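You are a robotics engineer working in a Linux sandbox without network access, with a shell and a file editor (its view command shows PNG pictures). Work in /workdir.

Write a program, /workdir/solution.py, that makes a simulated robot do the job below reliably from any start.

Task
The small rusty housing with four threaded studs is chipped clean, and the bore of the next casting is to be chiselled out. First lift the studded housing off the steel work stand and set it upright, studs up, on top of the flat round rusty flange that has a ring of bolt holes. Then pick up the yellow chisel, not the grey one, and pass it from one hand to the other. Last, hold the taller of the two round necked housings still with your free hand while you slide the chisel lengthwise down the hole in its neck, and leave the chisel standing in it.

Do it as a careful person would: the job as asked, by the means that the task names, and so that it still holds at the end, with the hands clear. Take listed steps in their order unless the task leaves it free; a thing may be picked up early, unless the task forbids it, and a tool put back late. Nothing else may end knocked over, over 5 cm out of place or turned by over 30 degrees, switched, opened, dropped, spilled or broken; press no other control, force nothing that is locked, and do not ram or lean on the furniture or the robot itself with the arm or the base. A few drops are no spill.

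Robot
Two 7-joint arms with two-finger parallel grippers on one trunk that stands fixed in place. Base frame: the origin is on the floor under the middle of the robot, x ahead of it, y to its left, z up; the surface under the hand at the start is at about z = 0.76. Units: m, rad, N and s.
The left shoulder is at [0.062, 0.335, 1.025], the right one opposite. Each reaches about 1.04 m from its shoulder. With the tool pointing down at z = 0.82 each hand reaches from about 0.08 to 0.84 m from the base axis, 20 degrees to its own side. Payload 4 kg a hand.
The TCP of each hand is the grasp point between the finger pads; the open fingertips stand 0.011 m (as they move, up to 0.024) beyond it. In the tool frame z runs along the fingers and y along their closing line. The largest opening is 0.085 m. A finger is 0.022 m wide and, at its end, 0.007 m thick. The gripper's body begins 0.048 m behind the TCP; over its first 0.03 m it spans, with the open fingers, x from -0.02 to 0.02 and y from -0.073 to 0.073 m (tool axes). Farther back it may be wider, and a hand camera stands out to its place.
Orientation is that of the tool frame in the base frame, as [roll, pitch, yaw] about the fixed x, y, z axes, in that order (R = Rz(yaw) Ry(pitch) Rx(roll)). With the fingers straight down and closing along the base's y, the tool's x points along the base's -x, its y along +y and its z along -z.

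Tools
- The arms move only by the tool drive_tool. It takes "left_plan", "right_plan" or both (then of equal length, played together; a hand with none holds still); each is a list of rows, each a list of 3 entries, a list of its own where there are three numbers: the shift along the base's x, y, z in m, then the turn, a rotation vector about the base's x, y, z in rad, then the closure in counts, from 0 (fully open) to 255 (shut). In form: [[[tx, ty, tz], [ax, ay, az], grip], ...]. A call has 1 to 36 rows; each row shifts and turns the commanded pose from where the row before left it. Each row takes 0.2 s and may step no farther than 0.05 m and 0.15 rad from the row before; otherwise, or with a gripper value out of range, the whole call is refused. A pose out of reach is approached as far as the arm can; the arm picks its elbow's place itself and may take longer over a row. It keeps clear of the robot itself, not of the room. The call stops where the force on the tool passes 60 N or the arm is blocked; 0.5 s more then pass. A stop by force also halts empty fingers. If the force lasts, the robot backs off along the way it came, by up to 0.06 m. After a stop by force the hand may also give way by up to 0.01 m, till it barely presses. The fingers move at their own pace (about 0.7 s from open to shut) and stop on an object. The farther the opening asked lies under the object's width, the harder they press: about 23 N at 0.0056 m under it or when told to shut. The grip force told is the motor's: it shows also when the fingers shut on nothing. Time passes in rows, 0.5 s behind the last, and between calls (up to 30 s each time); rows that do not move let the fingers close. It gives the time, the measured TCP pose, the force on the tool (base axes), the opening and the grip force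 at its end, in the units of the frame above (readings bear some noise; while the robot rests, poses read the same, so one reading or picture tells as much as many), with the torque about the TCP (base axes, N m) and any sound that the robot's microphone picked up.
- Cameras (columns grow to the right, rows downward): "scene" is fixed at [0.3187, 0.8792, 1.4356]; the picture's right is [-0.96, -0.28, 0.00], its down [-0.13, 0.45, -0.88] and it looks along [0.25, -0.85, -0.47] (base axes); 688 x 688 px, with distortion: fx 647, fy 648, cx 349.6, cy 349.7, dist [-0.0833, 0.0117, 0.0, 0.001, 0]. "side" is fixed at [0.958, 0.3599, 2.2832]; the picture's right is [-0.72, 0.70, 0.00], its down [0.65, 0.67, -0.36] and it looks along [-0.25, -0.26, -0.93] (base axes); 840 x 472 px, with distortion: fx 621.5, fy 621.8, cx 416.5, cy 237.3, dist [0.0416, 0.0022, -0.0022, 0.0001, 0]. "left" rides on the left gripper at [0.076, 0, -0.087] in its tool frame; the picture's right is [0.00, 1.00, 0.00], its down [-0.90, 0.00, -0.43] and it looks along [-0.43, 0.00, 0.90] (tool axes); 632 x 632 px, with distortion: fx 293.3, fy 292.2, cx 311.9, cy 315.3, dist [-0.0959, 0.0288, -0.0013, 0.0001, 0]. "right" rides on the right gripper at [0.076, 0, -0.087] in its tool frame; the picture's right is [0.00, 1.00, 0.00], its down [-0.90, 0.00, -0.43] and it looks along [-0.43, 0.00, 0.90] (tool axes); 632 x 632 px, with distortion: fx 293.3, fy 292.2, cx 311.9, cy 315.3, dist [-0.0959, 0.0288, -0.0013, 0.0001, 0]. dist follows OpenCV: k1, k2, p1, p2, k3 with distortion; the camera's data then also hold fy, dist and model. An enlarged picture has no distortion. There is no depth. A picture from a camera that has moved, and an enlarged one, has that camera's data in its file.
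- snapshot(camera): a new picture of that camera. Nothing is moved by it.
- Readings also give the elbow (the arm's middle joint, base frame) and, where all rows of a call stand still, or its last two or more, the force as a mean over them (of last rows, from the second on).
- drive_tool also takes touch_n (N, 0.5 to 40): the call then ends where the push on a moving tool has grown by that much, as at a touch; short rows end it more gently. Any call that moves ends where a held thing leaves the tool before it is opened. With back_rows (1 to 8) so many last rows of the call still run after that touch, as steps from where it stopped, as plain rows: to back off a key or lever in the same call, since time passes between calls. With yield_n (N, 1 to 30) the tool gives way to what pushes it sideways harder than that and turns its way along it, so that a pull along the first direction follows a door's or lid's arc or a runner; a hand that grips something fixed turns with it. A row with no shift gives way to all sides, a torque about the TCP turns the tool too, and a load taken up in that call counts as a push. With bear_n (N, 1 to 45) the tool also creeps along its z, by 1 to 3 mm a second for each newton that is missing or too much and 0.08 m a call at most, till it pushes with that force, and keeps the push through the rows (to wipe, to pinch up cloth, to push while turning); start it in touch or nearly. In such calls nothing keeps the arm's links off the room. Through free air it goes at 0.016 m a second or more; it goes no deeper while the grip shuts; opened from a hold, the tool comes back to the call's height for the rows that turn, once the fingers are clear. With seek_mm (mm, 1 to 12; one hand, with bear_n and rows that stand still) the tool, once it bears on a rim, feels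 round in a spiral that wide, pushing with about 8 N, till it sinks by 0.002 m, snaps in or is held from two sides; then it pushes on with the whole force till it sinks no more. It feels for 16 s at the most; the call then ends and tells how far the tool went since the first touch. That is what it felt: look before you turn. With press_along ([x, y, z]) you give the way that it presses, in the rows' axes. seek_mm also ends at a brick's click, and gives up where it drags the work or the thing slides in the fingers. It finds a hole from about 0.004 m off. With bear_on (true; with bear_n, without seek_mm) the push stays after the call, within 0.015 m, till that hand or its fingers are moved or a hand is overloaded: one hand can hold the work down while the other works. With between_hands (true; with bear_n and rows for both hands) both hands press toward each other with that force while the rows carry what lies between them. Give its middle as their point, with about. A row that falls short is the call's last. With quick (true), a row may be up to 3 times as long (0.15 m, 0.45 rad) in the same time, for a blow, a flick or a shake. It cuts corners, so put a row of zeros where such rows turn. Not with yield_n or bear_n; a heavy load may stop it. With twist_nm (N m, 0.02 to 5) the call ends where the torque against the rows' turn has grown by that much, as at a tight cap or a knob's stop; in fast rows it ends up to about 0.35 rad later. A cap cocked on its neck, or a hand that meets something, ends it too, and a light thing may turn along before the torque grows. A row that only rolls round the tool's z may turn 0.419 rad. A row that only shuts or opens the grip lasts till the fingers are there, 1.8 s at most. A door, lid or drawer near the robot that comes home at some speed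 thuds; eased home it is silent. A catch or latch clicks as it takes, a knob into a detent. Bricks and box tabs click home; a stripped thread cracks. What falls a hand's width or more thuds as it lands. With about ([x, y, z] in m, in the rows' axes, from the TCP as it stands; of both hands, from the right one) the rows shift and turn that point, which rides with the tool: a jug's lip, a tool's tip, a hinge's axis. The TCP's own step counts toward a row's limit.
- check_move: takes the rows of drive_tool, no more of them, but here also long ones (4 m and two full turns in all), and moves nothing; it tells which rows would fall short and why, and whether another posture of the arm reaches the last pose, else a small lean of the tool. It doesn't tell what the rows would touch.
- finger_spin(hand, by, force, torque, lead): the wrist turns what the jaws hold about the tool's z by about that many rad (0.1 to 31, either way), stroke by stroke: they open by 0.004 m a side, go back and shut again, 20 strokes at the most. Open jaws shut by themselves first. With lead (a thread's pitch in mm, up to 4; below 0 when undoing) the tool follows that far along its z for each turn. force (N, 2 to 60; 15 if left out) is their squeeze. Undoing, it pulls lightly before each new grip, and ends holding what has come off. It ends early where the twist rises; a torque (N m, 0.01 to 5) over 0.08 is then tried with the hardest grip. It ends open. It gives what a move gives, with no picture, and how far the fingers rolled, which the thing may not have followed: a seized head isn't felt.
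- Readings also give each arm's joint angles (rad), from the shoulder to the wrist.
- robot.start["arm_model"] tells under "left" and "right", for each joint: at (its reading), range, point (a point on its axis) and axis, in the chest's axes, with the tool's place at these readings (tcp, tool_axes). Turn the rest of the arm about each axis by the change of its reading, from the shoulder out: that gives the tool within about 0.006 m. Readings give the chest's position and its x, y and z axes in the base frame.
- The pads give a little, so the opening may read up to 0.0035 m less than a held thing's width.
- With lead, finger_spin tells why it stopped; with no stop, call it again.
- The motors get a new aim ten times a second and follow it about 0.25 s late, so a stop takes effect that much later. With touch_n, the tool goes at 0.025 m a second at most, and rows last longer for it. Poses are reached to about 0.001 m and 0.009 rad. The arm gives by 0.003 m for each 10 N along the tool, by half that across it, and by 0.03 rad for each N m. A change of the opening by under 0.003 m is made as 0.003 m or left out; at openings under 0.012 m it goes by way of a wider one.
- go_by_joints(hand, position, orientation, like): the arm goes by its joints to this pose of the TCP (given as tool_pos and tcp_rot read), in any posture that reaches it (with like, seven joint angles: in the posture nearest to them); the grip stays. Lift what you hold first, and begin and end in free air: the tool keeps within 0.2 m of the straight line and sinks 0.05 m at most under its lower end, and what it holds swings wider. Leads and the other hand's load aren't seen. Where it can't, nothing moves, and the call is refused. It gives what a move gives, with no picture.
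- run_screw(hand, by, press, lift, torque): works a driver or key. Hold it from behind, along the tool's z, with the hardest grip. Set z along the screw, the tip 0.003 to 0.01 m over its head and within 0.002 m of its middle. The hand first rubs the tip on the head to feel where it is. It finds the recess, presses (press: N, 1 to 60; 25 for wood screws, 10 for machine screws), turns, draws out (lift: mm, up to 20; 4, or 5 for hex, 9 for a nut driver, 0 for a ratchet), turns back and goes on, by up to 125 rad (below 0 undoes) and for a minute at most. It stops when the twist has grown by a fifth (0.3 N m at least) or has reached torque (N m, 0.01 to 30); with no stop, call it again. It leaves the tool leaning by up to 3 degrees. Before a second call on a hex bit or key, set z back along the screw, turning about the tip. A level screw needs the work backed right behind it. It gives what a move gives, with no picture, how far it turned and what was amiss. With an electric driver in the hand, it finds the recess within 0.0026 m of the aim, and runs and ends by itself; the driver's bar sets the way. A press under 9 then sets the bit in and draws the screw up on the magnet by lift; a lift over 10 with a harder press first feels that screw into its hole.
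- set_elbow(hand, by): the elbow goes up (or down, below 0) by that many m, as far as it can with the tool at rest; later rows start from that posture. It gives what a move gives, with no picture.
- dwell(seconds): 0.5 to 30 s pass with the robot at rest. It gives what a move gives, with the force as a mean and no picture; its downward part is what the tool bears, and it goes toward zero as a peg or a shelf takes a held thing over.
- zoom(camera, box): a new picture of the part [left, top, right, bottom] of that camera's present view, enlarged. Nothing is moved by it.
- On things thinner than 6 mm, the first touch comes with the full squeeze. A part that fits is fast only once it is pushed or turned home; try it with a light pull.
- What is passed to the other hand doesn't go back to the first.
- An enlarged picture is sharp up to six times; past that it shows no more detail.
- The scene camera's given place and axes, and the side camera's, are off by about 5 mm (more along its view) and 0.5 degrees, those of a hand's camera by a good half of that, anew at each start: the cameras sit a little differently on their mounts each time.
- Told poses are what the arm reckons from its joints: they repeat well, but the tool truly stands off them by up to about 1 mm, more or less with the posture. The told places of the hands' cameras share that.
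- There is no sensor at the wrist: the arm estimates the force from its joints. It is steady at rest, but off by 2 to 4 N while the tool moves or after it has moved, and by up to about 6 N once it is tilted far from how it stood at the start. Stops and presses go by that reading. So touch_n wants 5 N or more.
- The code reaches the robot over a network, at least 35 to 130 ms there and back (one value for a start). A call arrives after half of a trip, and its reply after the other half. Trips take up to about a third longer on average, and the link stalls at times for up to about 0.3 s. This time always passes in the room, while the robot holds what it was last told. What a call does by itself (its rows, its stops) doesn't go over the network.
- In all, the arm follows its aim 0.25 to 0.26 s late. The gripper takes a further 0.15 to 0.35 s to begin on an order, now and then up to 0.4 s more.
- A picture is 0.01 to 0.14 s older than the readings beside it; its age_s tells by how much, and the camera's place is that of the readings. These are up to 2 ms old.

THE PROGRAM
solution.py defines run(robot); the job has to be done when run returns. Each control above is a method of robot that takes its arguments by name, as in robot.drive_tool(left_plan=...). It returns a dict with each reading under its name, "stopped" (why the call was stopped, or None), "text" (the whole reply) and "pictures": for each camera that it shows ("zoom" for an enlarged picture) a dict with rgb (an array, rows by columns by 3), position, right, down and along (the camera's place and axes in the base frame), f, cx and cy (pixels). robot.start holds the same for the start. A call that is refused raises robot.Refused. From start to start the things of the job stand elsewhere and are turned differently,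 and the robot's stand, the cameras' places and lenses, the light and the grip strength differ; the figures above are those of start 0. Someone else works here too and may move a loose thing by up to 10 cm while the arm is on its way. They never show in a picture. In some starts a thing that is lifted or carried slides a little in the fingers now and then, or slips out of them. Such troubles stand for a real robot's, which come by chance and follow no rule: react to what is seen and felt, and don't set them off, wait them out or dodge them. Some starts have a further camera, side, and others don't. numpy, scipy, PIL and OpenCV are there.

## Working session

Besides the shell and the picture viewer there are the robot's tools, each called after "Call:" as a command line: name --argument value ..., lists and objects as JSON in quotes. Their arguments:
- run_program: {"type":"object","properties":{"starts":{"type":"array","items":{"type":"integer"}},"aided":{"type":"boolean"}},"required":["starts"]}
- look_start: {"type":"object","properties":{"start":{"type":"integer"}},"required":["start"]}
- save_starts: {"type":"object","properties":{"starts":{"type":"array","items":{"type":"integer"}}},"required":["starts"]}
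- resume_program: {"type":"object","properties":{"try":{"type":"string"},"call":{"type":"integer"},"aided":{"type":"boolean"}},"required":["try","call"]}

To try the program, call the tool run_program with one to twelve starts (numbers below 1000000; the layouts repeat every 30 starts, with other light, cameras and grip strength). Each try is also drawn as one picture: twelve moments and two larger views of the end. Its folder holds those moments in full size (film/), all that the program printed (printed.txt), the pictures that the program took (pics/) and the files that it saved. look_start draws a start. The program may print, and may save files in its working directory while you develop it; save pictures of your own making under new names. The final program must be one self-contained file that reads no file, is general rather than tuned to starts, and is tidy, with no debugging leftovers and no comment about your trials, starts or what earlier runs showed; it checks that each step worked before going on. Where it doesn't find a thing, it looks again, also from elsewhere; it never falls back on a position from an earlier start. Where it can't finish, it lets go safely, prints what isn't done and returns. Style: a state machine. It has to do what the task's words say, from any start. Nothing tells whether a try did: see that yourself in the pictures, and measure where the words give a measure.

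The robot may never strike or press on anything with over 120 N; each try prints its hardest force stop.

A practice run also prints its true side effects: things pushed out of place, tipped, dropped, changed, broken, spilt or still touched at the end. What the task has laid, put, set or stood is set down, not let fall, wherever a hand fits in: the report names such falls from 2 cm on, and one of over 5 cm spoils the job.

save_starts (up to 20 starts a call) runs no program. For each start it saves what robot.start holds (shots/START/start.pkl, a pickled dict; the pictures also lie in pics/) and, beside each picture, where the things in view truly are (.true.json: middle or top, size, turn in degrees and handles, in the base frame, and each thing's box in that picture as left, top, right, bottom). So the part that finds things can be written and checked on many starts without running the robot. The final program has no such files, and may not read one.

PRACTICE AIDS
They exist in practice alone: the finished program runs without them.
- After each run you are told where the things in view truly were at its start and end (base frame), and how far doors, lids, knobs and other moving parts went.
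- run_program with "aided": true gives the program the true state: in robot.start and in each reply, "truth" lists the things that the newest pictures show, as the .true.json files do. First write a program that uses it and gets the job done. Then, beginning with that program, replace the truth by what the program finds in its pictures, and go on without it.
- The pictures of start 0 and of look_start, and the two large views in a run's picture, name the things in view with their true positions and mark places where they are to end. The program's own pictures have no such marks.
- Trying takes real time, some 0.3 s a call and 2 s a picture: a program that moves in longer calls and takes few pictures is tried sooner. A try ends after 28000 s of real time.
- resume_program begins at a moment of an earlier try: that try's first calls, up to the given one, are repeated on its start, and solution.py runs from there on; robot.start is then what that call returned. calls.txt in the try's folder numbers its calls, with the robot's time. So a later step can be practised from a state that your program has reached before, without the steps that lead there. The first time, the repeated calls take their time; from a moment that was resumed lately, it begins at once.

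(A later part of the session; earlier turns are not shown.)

```bash
cd /workdir && python3 -c "
import pickle, json, glob, os
for s in range(40):
    d=pickle.load(open(f'shots/{s}/start.pkl','rb'))
    T={}
    for f in glob.glob(f'shots/{s}/pics/*.true.json'):
        for t in json.load(open(f))['things']: T[t['name']]=t
    print(s, list(d['pictures']), d['left_tool_pos'], d['left_tcp_rot'], d['right_tool_pos'], d['right_tcp_rot'], d['chest position'], d['pictures']['scene']['position'])
    for n,t in T.items():
        if 'bush' in n: continue
        print('    ',n,t.get('centre'),t.get('size'),t.get('yaw'),t.get('tilt'),t.get('foot_top_z'))
"
```

```text
0 ['scene', 'right', 'left', 'side'] [0.3355, 0.1695, 1.2123] [3.141, 0.0, 3.14] [0.3536, -0.127, 1.1609] [-3.142, 0.0, -3.138] [-0.0001, 0.0001, 1.0248] [0.3187 0.8792 1.4356]
     studded suction housing [0.873, 0.053, 1.022] [0.11, 0.11, 0.074] -87.0 25 [0.961, 1.084]
     adapter flange [0.693, -0.411, 0.775] [0.142, 0.142, 0.03] -82.0 0 [0.76, 0.79]
     yellow cold chisel [0.443, -0.293, 0.771] [0.196, 0.027, 0.022] -104.0 0 [0.759, 0.782]
     tall bearing housing [0.744, 0.363, 0.819] [0.137, 0.137, 0.118] -65.0 0 [0.76, 0.878]
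1 ['scene', 'right', 'left', 'side'] [0.3561, 0.1214, 1.161] [3.141, 0.0, 3.142] [0.3443, -0.152, 1.2195] [3.142, 0.002, 3.142] [0.0001, -0.0, 1.0247] [0.0269 0.8061 1.2513]
     studded suction housing [0.873, 0.053, 1.022] [0.11, 0.11, 0.074] -87.0 25 [0.961, 1.084]
     adapter flange [0.693, -0.411, 0.775] [0.142, 0.142, 0.03] -82.0 0 [0.76, 0.79]
     yellow cold chisel [0.465, -0.378, 0.771] [0.196, 0.027, 0.022] -3.0 0 [0.759, 0.782]
     tall bearing housing [0.744, 0.363, 0.819] [0.137, 0.137, 0.118] -65.0 0 [0.76, 0.878]
2 ['scene', 'right', 'left', 'side'] [0.3447, 0.1515, 1.161] [3.142, 0.0, 3.142] [0.3218, -0.1952, 1.1904] [-3.141, 0.0, 3.142] [0.0, 0.0001, 1.0247] [0.8024 0.8735 1.3172]
     studded suction housing [0.872, 0.003, 1.022] [0.11, 0.11, 0.074] -87.0 25 [0.961, 1.084]
     adapter flange [0.693, -0.461, 0.775] [0.142, 0.142, 0.03] -82.0 0 [0.76, 0.79]
     yellow cold chisel [0.493, -0.44, 0.771] [0.196, 0.027, 0.022] 176.0 0 [0.759, 0.782]
     tall bearing housing [0.744, 0.313, 0.819] [0.137, 0.137, 0.118] -65.0 0 [0.76, 0.878]
3 ['scene', 'right', 'left', 'side'] [0.3555, 0.1248, 1.2028] [-3.142, 0.002, -3.14] [0.3293, -0.1831, 1.1998] [3.14, 0.002, -3.14] [0.0, -0.0002, 1.0248] [0.7402 0.9056 1.2493]
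     studded suction housing [0.872, 0.003, 1.022] [0.11, 0.11, 0.074] -87.0 25 [0.961, 1.084]
     adapter flange [0.693, -0.461, 0.775] [0.142, 0.142, 0.03] -82.0 0 [0.76, 0.79]
     yellow cold chisel [0.48, -0.324, 0.771] [0.196, 0.027, 0.022] -7.0 0 [0.759, 0.782]
     tall bearing housing [0.744, 0.313, 0.819] [0.137, 0.137, 0.118] -65.0 0 [0.76, 0.878]
4 ['scene', 'right', 'left', 'side'] [0.3473, 0.1431, 1.1615] [-3.141, 0.0, 3.14] [0.3309, -0.1791, 1.1834] [-3.142, 0.0, 3.14] [-0.0001, 0.0001, 1.0248] [0.5049 1.1711 1.5395]
     studded suction housing [0.872, 0.003, 1.022] [0.11, 0.11, 0.074] -87.0 25 [0.961, 1.084]
     adapter flange [0.693, -0.461, 0.775] [0.142, 0.142, 0.03] -82.0 0 [0.76, 0.79]
     yellow cold chisel [0.564, -0.242, 0.771] [0.196, 0.027, 0.022] 172.0 0 [0.759, 0.782]
     tall bearing housing [0.744, 0.313, 0.819] [0.137, 0.137, 0.118] -65.0 0 [0.76, 0.878]
5 ['scene', 'right', 'left', 'side'] [0.3207, 0.1974, 1.2401] [3.14, 0.0, -3.142] [0.3639, -0.0947, 1.161] [3.142, 0.0, 3.141] [0.0001, 0.0001, 1.0249] [0.6155 1.3208 1.2237]
     studded suction housing [0.873, 0.053, 1.022] [0.11, 0.11, 0.074] -87.0 25 [0.961, 1.084]
     adapter flange [0.693, -0.411, 0.775] [0.142, 0.142, 0.03] -82.0 0 [0.76, 0.79]
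     yellow cold chisel [0.512, -0.052, 0.771] [0.196, 0.027, 0.022] 168.0 0 [0.759, 0.782]
     tall bearing housing [0.744, 0.363, 0.819] [0.137, 0.137, 0.118] -65.0 0 [0.76, 0.878]
6 ['scene', 'right', 'left', 'side'] [0.4167, 0.1955, 1.1606] [3.141, 0.0, 3.14] [0.3565, -0.12, 1.1606] [-3.14, 0.002, 3.141] [-0.0001, -0.0001, 1.0248] [0.6714 0.9095 1.23  ]
     studded suction housing [0.872, 0.003, 1.022] [0.11, 0.11, 0.074] -87.0 25 [0.961, 1.084]
     adapter flange [0.693, -0.461, 0.775] [0.142, 0.142, 0.03] -82.0 0 [0.76, 0.79]
     yellow cold chisel [0.537, -0.222, 0.771] [0.196, 0.027, 0.022] 179.0 0 [0.759, 0.782]
     tall bearing housing [0.744, 0.313, 0.819] [0.137, 0.137, 0.118] -65.0 0 [0.76, 0.878]
7 ['scene', 'right', 'left', 'side'] [0.329, 0.1822, 1.1927] [3.141, 0.0, -3.142] [0.3552, -0.1237, 1.1955] [3.142, 0.0, 3.141] [-0.0001, -0.0, 1.0249] [1.4675 0.9428 1.4982]
     studded suction housing [0.873, 0.103, 1.022] [0.11, 0.11, 0.074] -87.0 25 [0.961, 1.084]
     adapter flange [0.693, -0.361, 0.775] [0.142, 0.142, 0.03] -82.0 0 [0.76, 0.79]
     yellow cold chisel [0.425, -0.169, 0.771] [0.196, 0.027, 0.022] -116.0 0 [0.759, 0.782]
     tall bearing housing [0.744, 0.413, 0.819] [0.137, 0.137, 0.118] -65.0 0 [0.76, 0.878]
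8 ['scene', 'right', 'left', 'side'] [0.3201, 0.1969, 1.2403] [3.14, -0.003, 3.14] [0.3597, -0.1099, 1.1611] [-3.142, 0.0, -3.142] [-0.0001, 0.0, 1.0248] [0.7429 1.296  1.3378]
     studded suction housing [0.873, 0.053, 1.022] [0.11, 0.11, 0.074] -87.0 25 [0.961, 1.084]
     adapter flange [0.693, -0.411, 0.775] [0.142, 0.142, 0.03] -82.0 0 [0.76, 0.79]
     yellow cold chisel [0.493, -0.124, 0.771] [0.196, 0.027, 0.022] 1.0 0 [0.759, 0.782]
     tall bearing housing [0.744, 0.363, 0.819] [0.137, 0.137, 0.118] -65.0 0 [0.76, 0.878]
9 ['scene', 'right', 'left', 'side'] [0.4012, 0.2246, 1.1606] [3.141, -0.003, -3.14] [0.3559, -0.1207, 1.161] [-3.142, 0.0, -3.14] [0.0001, 0.0, 1.0248] [0.6393 0.8842 1.3262]
     studded suction housing [0.922, 0.003, 1.022] [0.11, 0.11, 0.074] -87.0 25 [0.961, 1.084]
     adapter flange [0.743, -0.461, 0.775] [0.142, 0.142, 0.03] -82.0 0 [0.76, 0.79]
     yellow cold chisel [0.635, -0.084, 0.771] [0.196, 0.027, 0.022] 104.0 0 [0.759, 0.782]
     tall bearing housing [0.794, 0.313, 0.819] [0.137, 0.137, 0.118] -65.0 0 [0.76, 0.878]
10 ['scene', 'right', 'left', 'side'] [0.347, 0.1463, 1.2145] [-3.142, -0.002, -3.14] [0.3367, -0.1686, 1.2189] [3.14, 0.003, 3.14] [0.0001, 0.0, 1.0248] [-0.0485 -0.793   1.2243]
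     studded suction housing [0.873, 0.053, 1.022] [0.11, 0.11, 0.074] -87.0 25 [0.961, 1.084]
     adapter flange [0.693, -0.411, 0.775] [0.142, 0.142, 0.03] -82.0 0 [0.76, 0.79]
     yellow cold chisel [0.454, -0.299, 0.771] [0.196, 0.027, 0.022] 130.0 0 [0.759, 0.782]
     tall bearing housing [0.744, 0.363, 0.819] [0.137, 0.137, 0.118] -65.0 0 [0.76, 0.878]
11 ['scene', 'right', 'left', 'side'] [0.3432, 0.1543, 1.2335] [-3.141, 0.0, 3.141] [0.3613, -0.1054, 1.2067] [3.14, 0.0, 3.14] [0.0001, -0.0, 1.0249] [0.9667 0.8587 1.3554]
     studded suction housing [0.873, 0.053, 1.022] [0.11, 0.11, 0.074] -87.0 25 [0.961, 1.084]
     adapter flange [0.693, -0.411, 0.775] [0.142, 0.142, 0.03] -82.0 0 [0.76, 0.79]
     yellow cold chisel [0.505, -0.192, 0.771] [0.196, 0.027, 0.022] 102.0 0 [0.759, 0.782]
     tall bearing housing [0.744, 0.363, 0.819] [0.137, 0.137, 0.118] -65.0 0 [0.76, 0.878]
12 ['scene', 'right', 'left', 'side'] [0.3177, 0.2017, 1.2425] [3.142, 0.0, -3.141] [0.3512, -0.134, 1.1949] [3.141, -0.002, 3.142] [0.0, -0.0002, 1.0246] [0.3869 0.9437 1.2133]
     studded suction housing [0.873, 0.053, 1.022] [0.11, 0.11, 0.074] -87.0 25 [0.961, 1.084]
     adapter flange [0.693, -0.411, 0.775] [0.142, 0.142, 0.03] -82.0 0 [0.76, 0.79]
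     yellow cold chisel [0.512, 0.007, 0.771] [0.196, 0.027, 0.022] 138.0 0 [0.759, 0.782]
     tall bearing housing [0.744, 0.363, 0.819] [0.137, 0.137, 0.118] -65.0 0 [0.76, 0.878]
13 ['scene', 'right', 'left', 'side'] [0.3549, 0.1243, 1.1611] [3.142, 0.0, 3.141] [0.3493, -0.139, 1.1613] [-3.141, -0.002, -3.14] [0.0001, -0.0001, 1.0248] [0.6798 0.9284 1.1934]
     studded suction housing [0.872, 0.003, 1.022] [0.11, 0.11, 0.074] -87.0 25 [0.961, 1.084]
     adapter flange [0.693, -0.461, 0.775] [0.142, 0.142, 0.03] -82.0 0 [0.76, 0.79]
     yellow cold chisel [0.444, -0.368, 0.771] [0.196, 0.027, 0.022] -62.0 0 [0.759, 0.782]
     tall bearing housing [0.744, 0.313, 0.819] [0.137, 0.137, 0.118] -65.0 0 [0.76, 0.878]
14 ['scene', 'right', 'left', 'side'] [0.3179, 0.2013, 1.2058] [3.142, 0.002, 3.141] [0.3581, -0.1148, 1.1611] [-3.141, 0.0, -3.142] [0.0001, -0.0001, 1.0249] [ 1.5317 -0.0651  1.3502]
     studded suction housing [0.873, 0.053, 1.022] [0.11, 0.11, 0.074] -87.0 25 [0.961, 1.084]
     adapter flange [0.693, -0.411, 0.775] [0.142, 0.142, 0.03] -82.0 0 [0.76, 0.79]
     yellow cold chisel [0.451, -0.14, 0.771] [0.196, 0.027, 0.022] -76.0 0 [0.759, 0.782]
     tall bearing housing [0.744, 0.363, 0.819] [0.137, 0.137, 0.118] -65.0 0 [0.76, 0.878]
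15 ['scene', 'right', 'left', 'side'] [0.3224, 0.1941, 1.2222] [-3.142, 0.004, -3.141] [0.3688, -0.0747, 1.1611] [-3.141, 0.0, 3.142] [-0.0001, 0.0001, 1.0247] [-0.0203  0.7011  1.3754]
     studded suction housing [0.873, 0.103, 1.022] [0.11, 0.11, 0.074] -87.0 25 [0.961, 1.084]
     adapter flange [0.693, -0.361, 0.775] [0.142, 0.142, 0.03] -82.0 0 [0.76, 0.79]
     yellow cold chisel [0.634, -0.106, 0.771] [0.196, 0.027, 0.022] -72.0 0 [0.759, 0.782]
     tall bearing housing [0.744, 0.413, 0.819] [0.137, 0.137, 0.118] -65.0 0 [0.76, 0.878]
16 ['scene', 'right', 'left', 'side'] [0.3573, 0.117, 1.1614] [-3.14, 0.0, -3.141] [0.3417, -0.1572, 1.2038] [-3.141, 0.0, -3.14] [0.0, -0.0001, 1.0248] [1.2937 0.524  1.4275]
     studded suction housing [0.872, 0.003, 1.022] [0.11, 0.11, 0.074] -87.0 25 [0.961, 1.084]
     adapter flange [0.693, -0.461, 0.775] [0.142, 0.142, 0.03] -82.0 0 [0.76, 0.79]
     yellow cold chisel [0.458, -0.402, 0.771] [0.196, 0.027, 0.022] -75.0 0 [0.759, 0.782]
     tall bearing housing [0.744, 0.314, 0.819] [0.137, 0.137, 0.118] -65.0 0 [0.76, 0.878]
17 ['scene', 'right', 'left', 'side'] [0.3442, 0.1516, 1.2054] [3.141, 0.0, 3.142] [0.3431, -0.1541, 1.2018] [-3.141, 0.0, -3.141] [-0.0001, 0.0001, 1.0247] [1.5355 0.1944 1.2761]
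     studded suction housing [0.872, 0.003, 1.022] [0.11, 0.11, 0.074] -87.0 25 [0.961, 1.084]
     adapter flange [0.693, -0.461, 0.775] [0.142, 0.142, 0.03] -82.0 0 [0.76, 0.79]
     yellow cold chisel [0.505, -0.431, 0.771] [0.196, 0.027, 0.022] 66.0 0 [0.759, 0.782]
     tall bearing housing [0.744, 0.313, 0.819] [0.137, 0.137, 0.118] -65.0 0 [0.76, 0.878]
18 ['scene', 'right', 'left', 'side'] [0.3492, 0.1399, 1.209] [-3.141, 0.0, 3.141] [0.358, -0.1151, 1.1885] [3.141, 0.0, 3.14] [-0.0001, 0.0001, 1.0249] [0.5231 0.9085 1.3729]
     studded suction housing [0.923, 0.053, 1.022] [0.11, 0.11, 0.074] -87.0 25 [0.961, 1.084]
     adapter flange [0.743, -0.411, 0.775] [0.142, 0.142, 0.03] -82.0 0 [0.76, 0.79]
     yellow cold chisel [0.596, -0.052, 0.771] [0.196, 0.027, 0.022] 141.0 0 [0.759, 0.782]
     tall bearing housing [0.794, 0.363, 0.819] [0.137, 0.137, 0.118] -65.0 0 [0.76, 0.878]
19 ['scene', 'right', 'left', 'side'] [0.3239, 0.1913, 1.2131] [3.142, 0.0, 3.141] [0.3537, -0.1281, 1.1615] [3.141, 0.0, 3.14] [-0.0001, -0.0001, 1.0246] [0.3611 0.8636 1.4246]
     studded suction housing [0.873, 0.053, 1.022] [0.11, 0.11, 0.074] -87.0 25 [0.961, 1.084]
     adapter flange [0.693, -0.411, 0.775] [0.142, 0.142, 0.03] -82.0 0 [0.76, 0.79]
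     yellow cold chisel [0.537, -0.151, 0.771] [0.196, 0.027, 0.022] 162.0 0 [0.759, 0.782]
     tall bearing housing [0.744, 0.363, 0.819] [0.137, 0.137, 0.118] -65.0 0 [0.76, 0.878]
20 ['scene', 'right', 'left', 'side'] [0.3928, 0.2393, 1.161] [3.141, 0.0, 3.141] [0.3587, -0.1135, 1.1615] [-3.142, 0.0, -3.14] [-0.0, 0.0, 1.0249] [0.5975 1.0297 1.2048]
     studded suction housing [0.873, 0.103, 1.022] [0.11, 0.11, 0.074] -87.0 25 [0.961, 1.084]
     adapter flange [0.693, -0.361, 0.775] [0.142, 0.142, 0.03] -82.0 0 [0.76, 0.79]
     yellow cold chisel [0.46, 0.032, 0.771] [0.196, 0.027, 0.022] -43.0 0 [0.759, 0.782]
     tall bearing housing [0.744, 0.413, 0.819] [0.137, 0.137, 0.118] -65.0 0 [0.76, 0.878]
21 ['scene', 'right', 'left', 'side'] [0.4122, 0.204, 1.1612] [3.142, 0.0, -3.141] [0.3606, -0.1082, 1.2031] [-3.141, 0.0, 3.14] [0.0001, 0.0001, 1.0249] [1.27   0.6337 1.3928]
     studded suction housing [0.873, 0.053, 1.022] [0.11, 0.11, 0.074] -87.0 25 [0.961, 1.084]
     adapter flange [0.693, -0.411, 0.775] [0.142, 0.142, 0.03] -82.0 0 [0.76, 0.79]
     yellow cold chisel [0.507, -0.259, 0.771] [0.196, 0.027, 0.022] -1.0 0 [0.759, 0.782]
     tall bearing housing [0.744, 0.363, 0.819] [0.137, 0.137, 0.118] -65.0 0 [0.76, 0.878]
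     scale flake [0.806, 0.182, 0.967] [0.009, 0.006, 0.003] -70.0 0 [0.965, 0.968]
22 ['scene', 'right', 'left', 'side'] [0.3424, 0.1559, 1.192] [-3.142, 0.0, 3.141] [0.4169, -0.194, 1.1613] [3.142, 0.0, 3.14] [-0.0001, -0.0, 1.0249] [1.304  0.5728 1.4073]
     studded suction housing [0.872, 0.053, 1.022] [0.11, 0.11, 0.074] -87.0 25 [0.961, 1.084]
     adapter flange [0.693, -0.411, 0.775] [0.142, 0.142, 0.03] -82.0 0 [0.76, 0.79]
     yellow cold chisel [0.456, -0.136, 0.771] [0.196, 0.027, 0.022] 48.0 0 [0.759, 0.782]
     tall bearing housing [0.744, 0.364, 0.819] [0.137, 0.137, 0.118] -65.0 0 [0.76, 0.878]
     lattice gate [0.477, -0.636, 1.183] None None None None
23 ['scene', 'right', 'left', 'side'] [0.3316, 0.1782, 1.1837] [3.141, 0.0, 3.142] [0.3584, -0.1137, 1.2053] [-3.138, -0.002, 3.141] [-0.0, 0.0001, 1.0247] [0.5274 0.8654 1.3851]
     studded suction housing [0.872, 0.003, 1.022] [0.11, 0.11, 0.074] -87.0 25 [0.961, 1.084]
     adapter flange [0.693, -0.461, 0.775] [0.142, 0.142, 0.03] -82.0 0 [0.76, 0.79]
     yellow cold chisel [0.534, -0.074, 0.771] [0.196, 0.027, 0.022] 28.0 0 [0.759, 0.782]
     tall bearing housing [0.744, 0.313, 0.819] [0.137, 0.137, 0.118] -65.0 0 [0.76, 0.878]
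24 ['scene', 'right', 'left', 'side'] [0.4017, 0.2236, 1.1609] [3.141, 0.0, -3.141] [0.3572, -0.1187, 1.1609] [-3.142, 0.0, 3.14] [-0.0001, 0.0001, 1.025] [0.4724 1.276  1.5121]
     studded suction housing [0.873, 0.103, 1.022] [0.11, 0.11, 0.074] -87.0 25 [0.961, 1.084]
     adapter flange [0.693, -0.361, 0.775] [0.142, 0.142, 0.03] -82.0 0 [0.76, 0.79]
     yellow cold chisel [0.576, -0.165, 0.771] [0.196, 0.027, 0.022] -137.0 0 [0.759, 0.782]
     tall bearing housing [0.744, 0.413, 0.819] [0.137, 0.137, 0.118] -65.0 0 [0.76, 0.878]
25 ['scene', 'right', 'left', 'side'] [0.3902, 0.2432, 1.1612] [3.141, 0.0, 3.14] [0.3585, -0.1132, 1.2016] [3.14, 0.0, -3.142] [-0.0, -0.0, 1.0249] [0.4641 0.9876 1.3716]
     studded suction housing [0.873, 0.103, 1.022] [0.11, 0.11, 0.074] -87.0 25 [0.961, 1.084]
     adapter flange [0.693, -0.361, 0.775] [0.142, 0.142, 0.03] -82.0 0 [0.76, 0.79]
     yellow cold chisel [0.427, -0.159, 0.771] [0.196, 0.027, 0.022] -67.0 0 [0.759, 0.782]
     tall bearing housing [0.744, 0.413, 0.819] [0.137, 0.137, 0.118] -65.0 0 [0.76, 0.878]
26 ['scene', 'right', 'left', 'side'] [0.3363, 0.1667, 1.2283] [-3.14, 0.0, 3.142] [0.3676, -0.0774, 1.1611] [3.14, 0.0, 3.141] [-0.0, 0.0001, 1.0248] [0.5667 0.9996 1.3006]
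     studded suction housing [0.873, 0.103, 1.022] [0.11, 0.11, 0.074] -87.0 25 [0.961, 1.084]
     adapter flange [0.693, -0.361, 0.775] [0.142, 0.142, 0.03] -82.0 0 [0.76, 0.79]
     yellow cold chisel [0.497, -0.126, 0.771] [0.196, 0.027, 0.022] -141.0 0 [0.759, 0.782]
     tall bearing housing [0.744, 0.413, 0.819] [0.137, 0.137, 0.118] -65.0 0 [0.76, 0.878]
27 ['scene', 'right', 'left', 'side'] [0.4164, 0.195, 1.1611] [3.142, -0.002, -3.141] [0.3665, -0.0852, 1.1612] [-3.141, 0.0, -3.142] [-0.0001, -0.0, 1.0248] [0.485  0.9445 1.4364]
     studded suction housing [0.872, 0.103, 1.022] [0.11, 0.11, 0.074] -87.0 25 [0.961, 1.084]
     adapter flange [0.693, -0.361, 0.775] [0.142, 0.142, 0.03] -82.0 0 [0.76, 0.79]
     yellow cold chisel [0.506, -0.208, 0.771] [0.196, 0.027, 0.022] 85.0 0 [0.759, 0.782]
     tall bearing housing [0.744, 0.414, 0.819] [0.137, 0.137, 0.118] -65.0 0 [0.76, 0.878]
28 ['scene', 'right', 'left', 'side'] [0.3319, 0.1768, 1.1871] [-3.141, 0.0, -3.141] [0.3598, -0.1066, 1.1614] [3.142, -0.004, -3.14] [-0.0, 0.0001, 1.0248] [0.4554 0.9213 1.3973]
     studded suction housing [0.873, 0.053, 1.022] [0.11, 0.11, 0.074] -87.0 25 [0.961, 1.084]
     adapter flange [0.693, -0.411, 0.775] [0.142, 0.142, 0.03] -82.0 0 [0.76, 0.79]
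     yellow cold chisel [0.448, -0.291, 0.771] [0.196, 0.027, 0.022] 91.0 0 [0.759, 0.782]
     tall bearing housing [0.744, 0.363, 0.819] [0.137, 0.137, 0.118] -65.0 0 [0.76, 0.878]
29 ['scene', 'right', 'left', 'side'] [0.366, 0.2793, 1.2072] [3.14, 0.004, -3.14] [0.4562, -0.0563, 1.1615] [3.14, 0.0, 3.142] [-0.0001, -0.0001, 1.0247] [0.3221 0.9523 1.3294]
     studded suction housing [0.873, 0.103, 1.022] [0.11, 0.11, 0.074] -87.0 25 [0.961, 1.084]
     adapter flange [0.693, -0.361, 0.775] [0.142, 0.142, 0.03] -82.0 0 [0.76, 0.79]
     yellow cold chisel [0.505, 0.076, 0.771] [0.196, 0.027, 0.022] -31.0 0 [0.759, 0.782]
     tall bearing housing [0.744, 0.413, 0.819] [0.137, 0.137, 0.118] -65.0 0 [0.76, 0.878]
30 ['scene', 'right', 'left', 'side'] [0.3533, 0.1305, 1.1929] [-3.141, 0.0, -3.142] [0.3429, -0.1543, 1.2134] [-3.141, 0.0, -3.141] [0.0002, -0.0003, 1.0248] [0.7247 0.9577 1.2635]
     studded suction housing [0.873, 0.053, 1.022] [0.11, 0.11, 0.074] -87.0 25 [0.961, 1.084]
     adapter flange [0.693, -0.411, 0.775] [0.142, 0.142, 0.03] -82.0 0 [0.76, 0.79]
     yellow cold chisel [0.443, -0.293, 0.771] [0.196, 0.027, 0.022] -104.0 0 [0.759, 0.782]
     tall bearing housing [0.744, 0.363, 0.819] [0.137, 0.137, 0.118] -65.0 0 [0.76, 0.878]
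31 ['scene', 'right', 'left', 'side'] [0.3573, 0.1174, 1.2021] [3.142, 0.0, 3.142] [0.4081, -0.212, 1.1616] [3.142, 0.0, 3.141] [-0.0002, -0.0, 1.0248] [1.2762 0.6264 1.3737]
     studded suction housing [0.872, 0.053, 1.022] [0.11, 0.11, 0.074] -87.0 25 [0.961, 1.084]
     adapter flange [0.693, -0.411, 0.775] [0.142, 0.142, 0.03] -82.0 0 [0.76, 0.79]
     yellow cold chisel [0.465, -0.378, 0.771] [0.196, 0.027, 0.022] -3.0 0 [0.759, 0.782]
     tall bearing housing [0.744, 0.364, 0.819] [0.137, 0.137, 0.118] -65.0 0 [0.76, 0.878]
     lattice gate [0.477, -0.636, 1.183] None None None None
32 ['scene', 'right', 'left', 'side'] [0.36, 0.1095, 1.1612] [-3.141, 0.0, 3.142] [0.3325, -0.1755, 1.2173] [-3.14, -0.002, -3.14] [0.0, 0.0, 1.0249] [0.7623 0.9049 1.2231]
     studded suction housing [0.872, 0.003, 1.022] [0.11, 0.11, 0.074] -87.0 25 [0.961, 1.084]
     adapter flange [0.693, -0.461, 0.775] [0.142, 0.142, 0.03] -82.0 0 [0.76, 0.79]
     yellow cold chisel [0.493, -0.44, 0.771] [0.196, 0.027, 0.022] 176.0 0 [0.759, 0.782]
     tall bearing housing [0.744, 0.313, 0.819] [0.137, 0.137, 0.118] -65.0 0 [0.76, 0.878]
33 ['scene', 'right', 'left', 'side'] [0.3577, 0.1162, 1.1614] [-3.14, 0.0, -3.142] [0.3523, -0.1317, 1.161] [-3.141, 0.0, -3.141] [-0.0, -0.0001, 1.0249] [-0.0158  1.0878  1.4295]
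     studded suction housing [0.872, 0.003, 1.022] [0.11, 0.11, 0.074] -87.0 25 [0.961, 1.084]
     adapter flange [0.693, -0.461, 0.775] [0.142, 0.142, 0.03] -82.0 0 [0.76, 0.79]
     yellow cold chisel [0.48, -0.324, 0.771] [0.196, 0.027, 0.022] -7.0 0 [0.759, 0.782]
     tall bearing housing [0.744, 0.313, 0.819] [0.137, 0.137, 0.118] -65.0 0 [0.76, 0.878]
34 ['scene', 'right', 'left', 'side'] [0.3559, 0.1223, 1.1611] [3.142, 0.0, 3.141] [0.4198, -0.1869, 1.1609] [3.142, 0.0, -3.141] [-0.0001, -0.0001, 1.0249] [1.2463 0.6058 1.4289]
     studded suction housing [0.872, 0.003, 1.022] [0.11, 0.11, 0.074] -87.0 25 [0.961, 1.084]
     adapter flange [0.693, -0.461, 0.775] [0.142, 0.142, 0.03] -82.0 0 [0.76, 0.79]
     yellow cold chisel [0.564, -0.242, 0.771] [0.196, 0.027, 0.022] 172.0 0 [0.759, 0.782]
     tall bearing housing [0.744, 0.313, 0.819] [0.137, 0.137, 0.118] -65.0 0 [0.76, 0.878]
35 ['scene', 'right', 'left', 'side'] [0.3916, 0.2409, 1.1611] [-3.141, 0.0, -3.142] [0.3649, -0.0927, 1.1609] [3.141, 0.0, 3.14] [-0.0002, -0.0001, 1.0247] [0.6339 0.968  1.2103]
     studded suction housing [0.873, 0.053, 1.022] [0.11, 0.11, 0.074] -87.0 25 [0.961, 1.084]
     adapter flange [0.693, -0.411, 0.775] [0.142, 0.142, 0.03] -82.0 0 [0.76, 0.79]
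     yellow cold chisel [0.512, -0.052, 0.771] [0.196, 0.027, 0.022] 168.0 0 [0.759, 0.782]
     tall bearing housing [0.744, 0.363, 0.819] [0.137, 0.137, 0.118] -65.0 0 [0.76, 0.878]
36 ['scene', 'right', 'left', 'side'] [0.3608, 0.1075, 1.161] [3.142, 0.0, 3.142] [0.3464, -0.1458, 1.1611] [-3.141, 0.0, 3.142] [0.0002, 0.0001, 1.0248] [0.4014 0.821  1.4322]
     studded suction housing [0.872, 0.003, 1.022] [0.11, 0.11, 0.074] -87.0 25 [0.961, 1.084]
     adapter flange [0.693, -0.461, 0.775] [0.142, 0.142, 0.03] -82.0 0 [0.76, 0.79]
     yellow cold chisel [0.537, -0.222, 0.771] [0.196, 0.027, 0.022] 179.0 0 [0.759, 0.782]
     tall bearing housing [0.744, 0.313, 0.819] [0.137, 0.137, 0.118] -65.0 0 [0.76, 0.878]
37 ['scene', 'right', 'left', 'side'] [0.3828, 0.2555, 1.161] [3.141, 0.0, 3.141] [0.3532, -0.1285, 1.1612] [3.142, 0.0, -3.142] [0.0, -0.0001, 1.0248] [-0.1922  1.1422  1.3007]
     studded suction housing [0.873, 0.103, 1.022] [0.11, 0.11, 0.074] -87.0 25 [0.961, 1.084]
     adapter flange [0.693, -0.361, 0.775] [0.142, 0.142, 0.03] -82.0 0 [0.76, 0.79]
     yellow cold chisel [0.425, -0.169, 0.771] [0.196, 0.027, 0.022] -116.0 0 [0.759, 0.782]
     tall bearing housing [0.744, 0.413, 0.819] [0.137, 0.137, 0.118] -65.0 0 [0.76, 0.878]
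38 ['scene', 'right', 'left', 'side'] [0.3426, 0.155, 1.1906] [-3.141, 0.001, 3.14] [0.3552, -0.1236, 1.1613] [3.141, 0.0, -3.142] [-0.0001, -0.0001, 1.0248] [0.2346 0.9065 1.2234]
     studded suction housing [0.873, 0.053, 1.022] [0.11, 0.11, 0.074] -87.0 25 [0.961, 1.084]
     adapter flange [0.693, -0.411, 0.775] [0.142, 0.142, 0.03] -82.0 0 [0.76, 0.79]
     yellow cold chisel [0.493, -0.124, 0.771] [0.196, 0.027, 0.022] 1.0 0 [0.759, 0.782]
     tall bearing housing [0.744, 0.363, 0.819] [0.137, 0.137, 0.118] -65.0 0 [0.76, 0.878]
39 ['scene', 'right', 'left', 'side'] [0.3456, 0.1479, 1.1612] [3.141, 0.0, 3.142] [0.3466, -0.1455, 1.1607] [3.142, 0.0, 3.141] [0.0, 0.0001, 1.025] [0.4548 0.8352 1.4006]
     studded suction housing [0.922, 0.003, 1.022] [0.11, 0.11, 0.074] -87.0 25 [0.961, 1.084]
     adapter flange [0.743, -0.461, 0.775] [0.142, 0.142, 0.03] -82.0 0 [0.76, 0.79]
     yellow cold chisel [0.635, -0.084, 0.771] [0.196, 0.027, 0.022] 104.0 0 [0.759, 0.782]
     tall bearing housing [0.794, 0.313, 0.819] [0.137, 0.137, 0.118] -65.0 0 [0.76, 0.878]
```

```bash
cd /workdir && mkdir -p view && python3 -c "
import cv2, numpy as np
for k in range(3):
    ims=[]
    for s in range(k*12,k*12+12):
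        im=cv2.imread(f'shots/{s}/pics/000_scene.png'); im=cv2.resize(im,(480,480),interpolation=cv2.INTER_AREA); cv2.putText(im,str(s),(10,30),0,1,(0,0,255),2); ims.append(im)
    cv2.imwrite(f'view/scenes{k}.png',np.vstack([np.hstack(ims[i*4:i*4+4]) for i in range(3)]))
"
```

```text
(no output)
```

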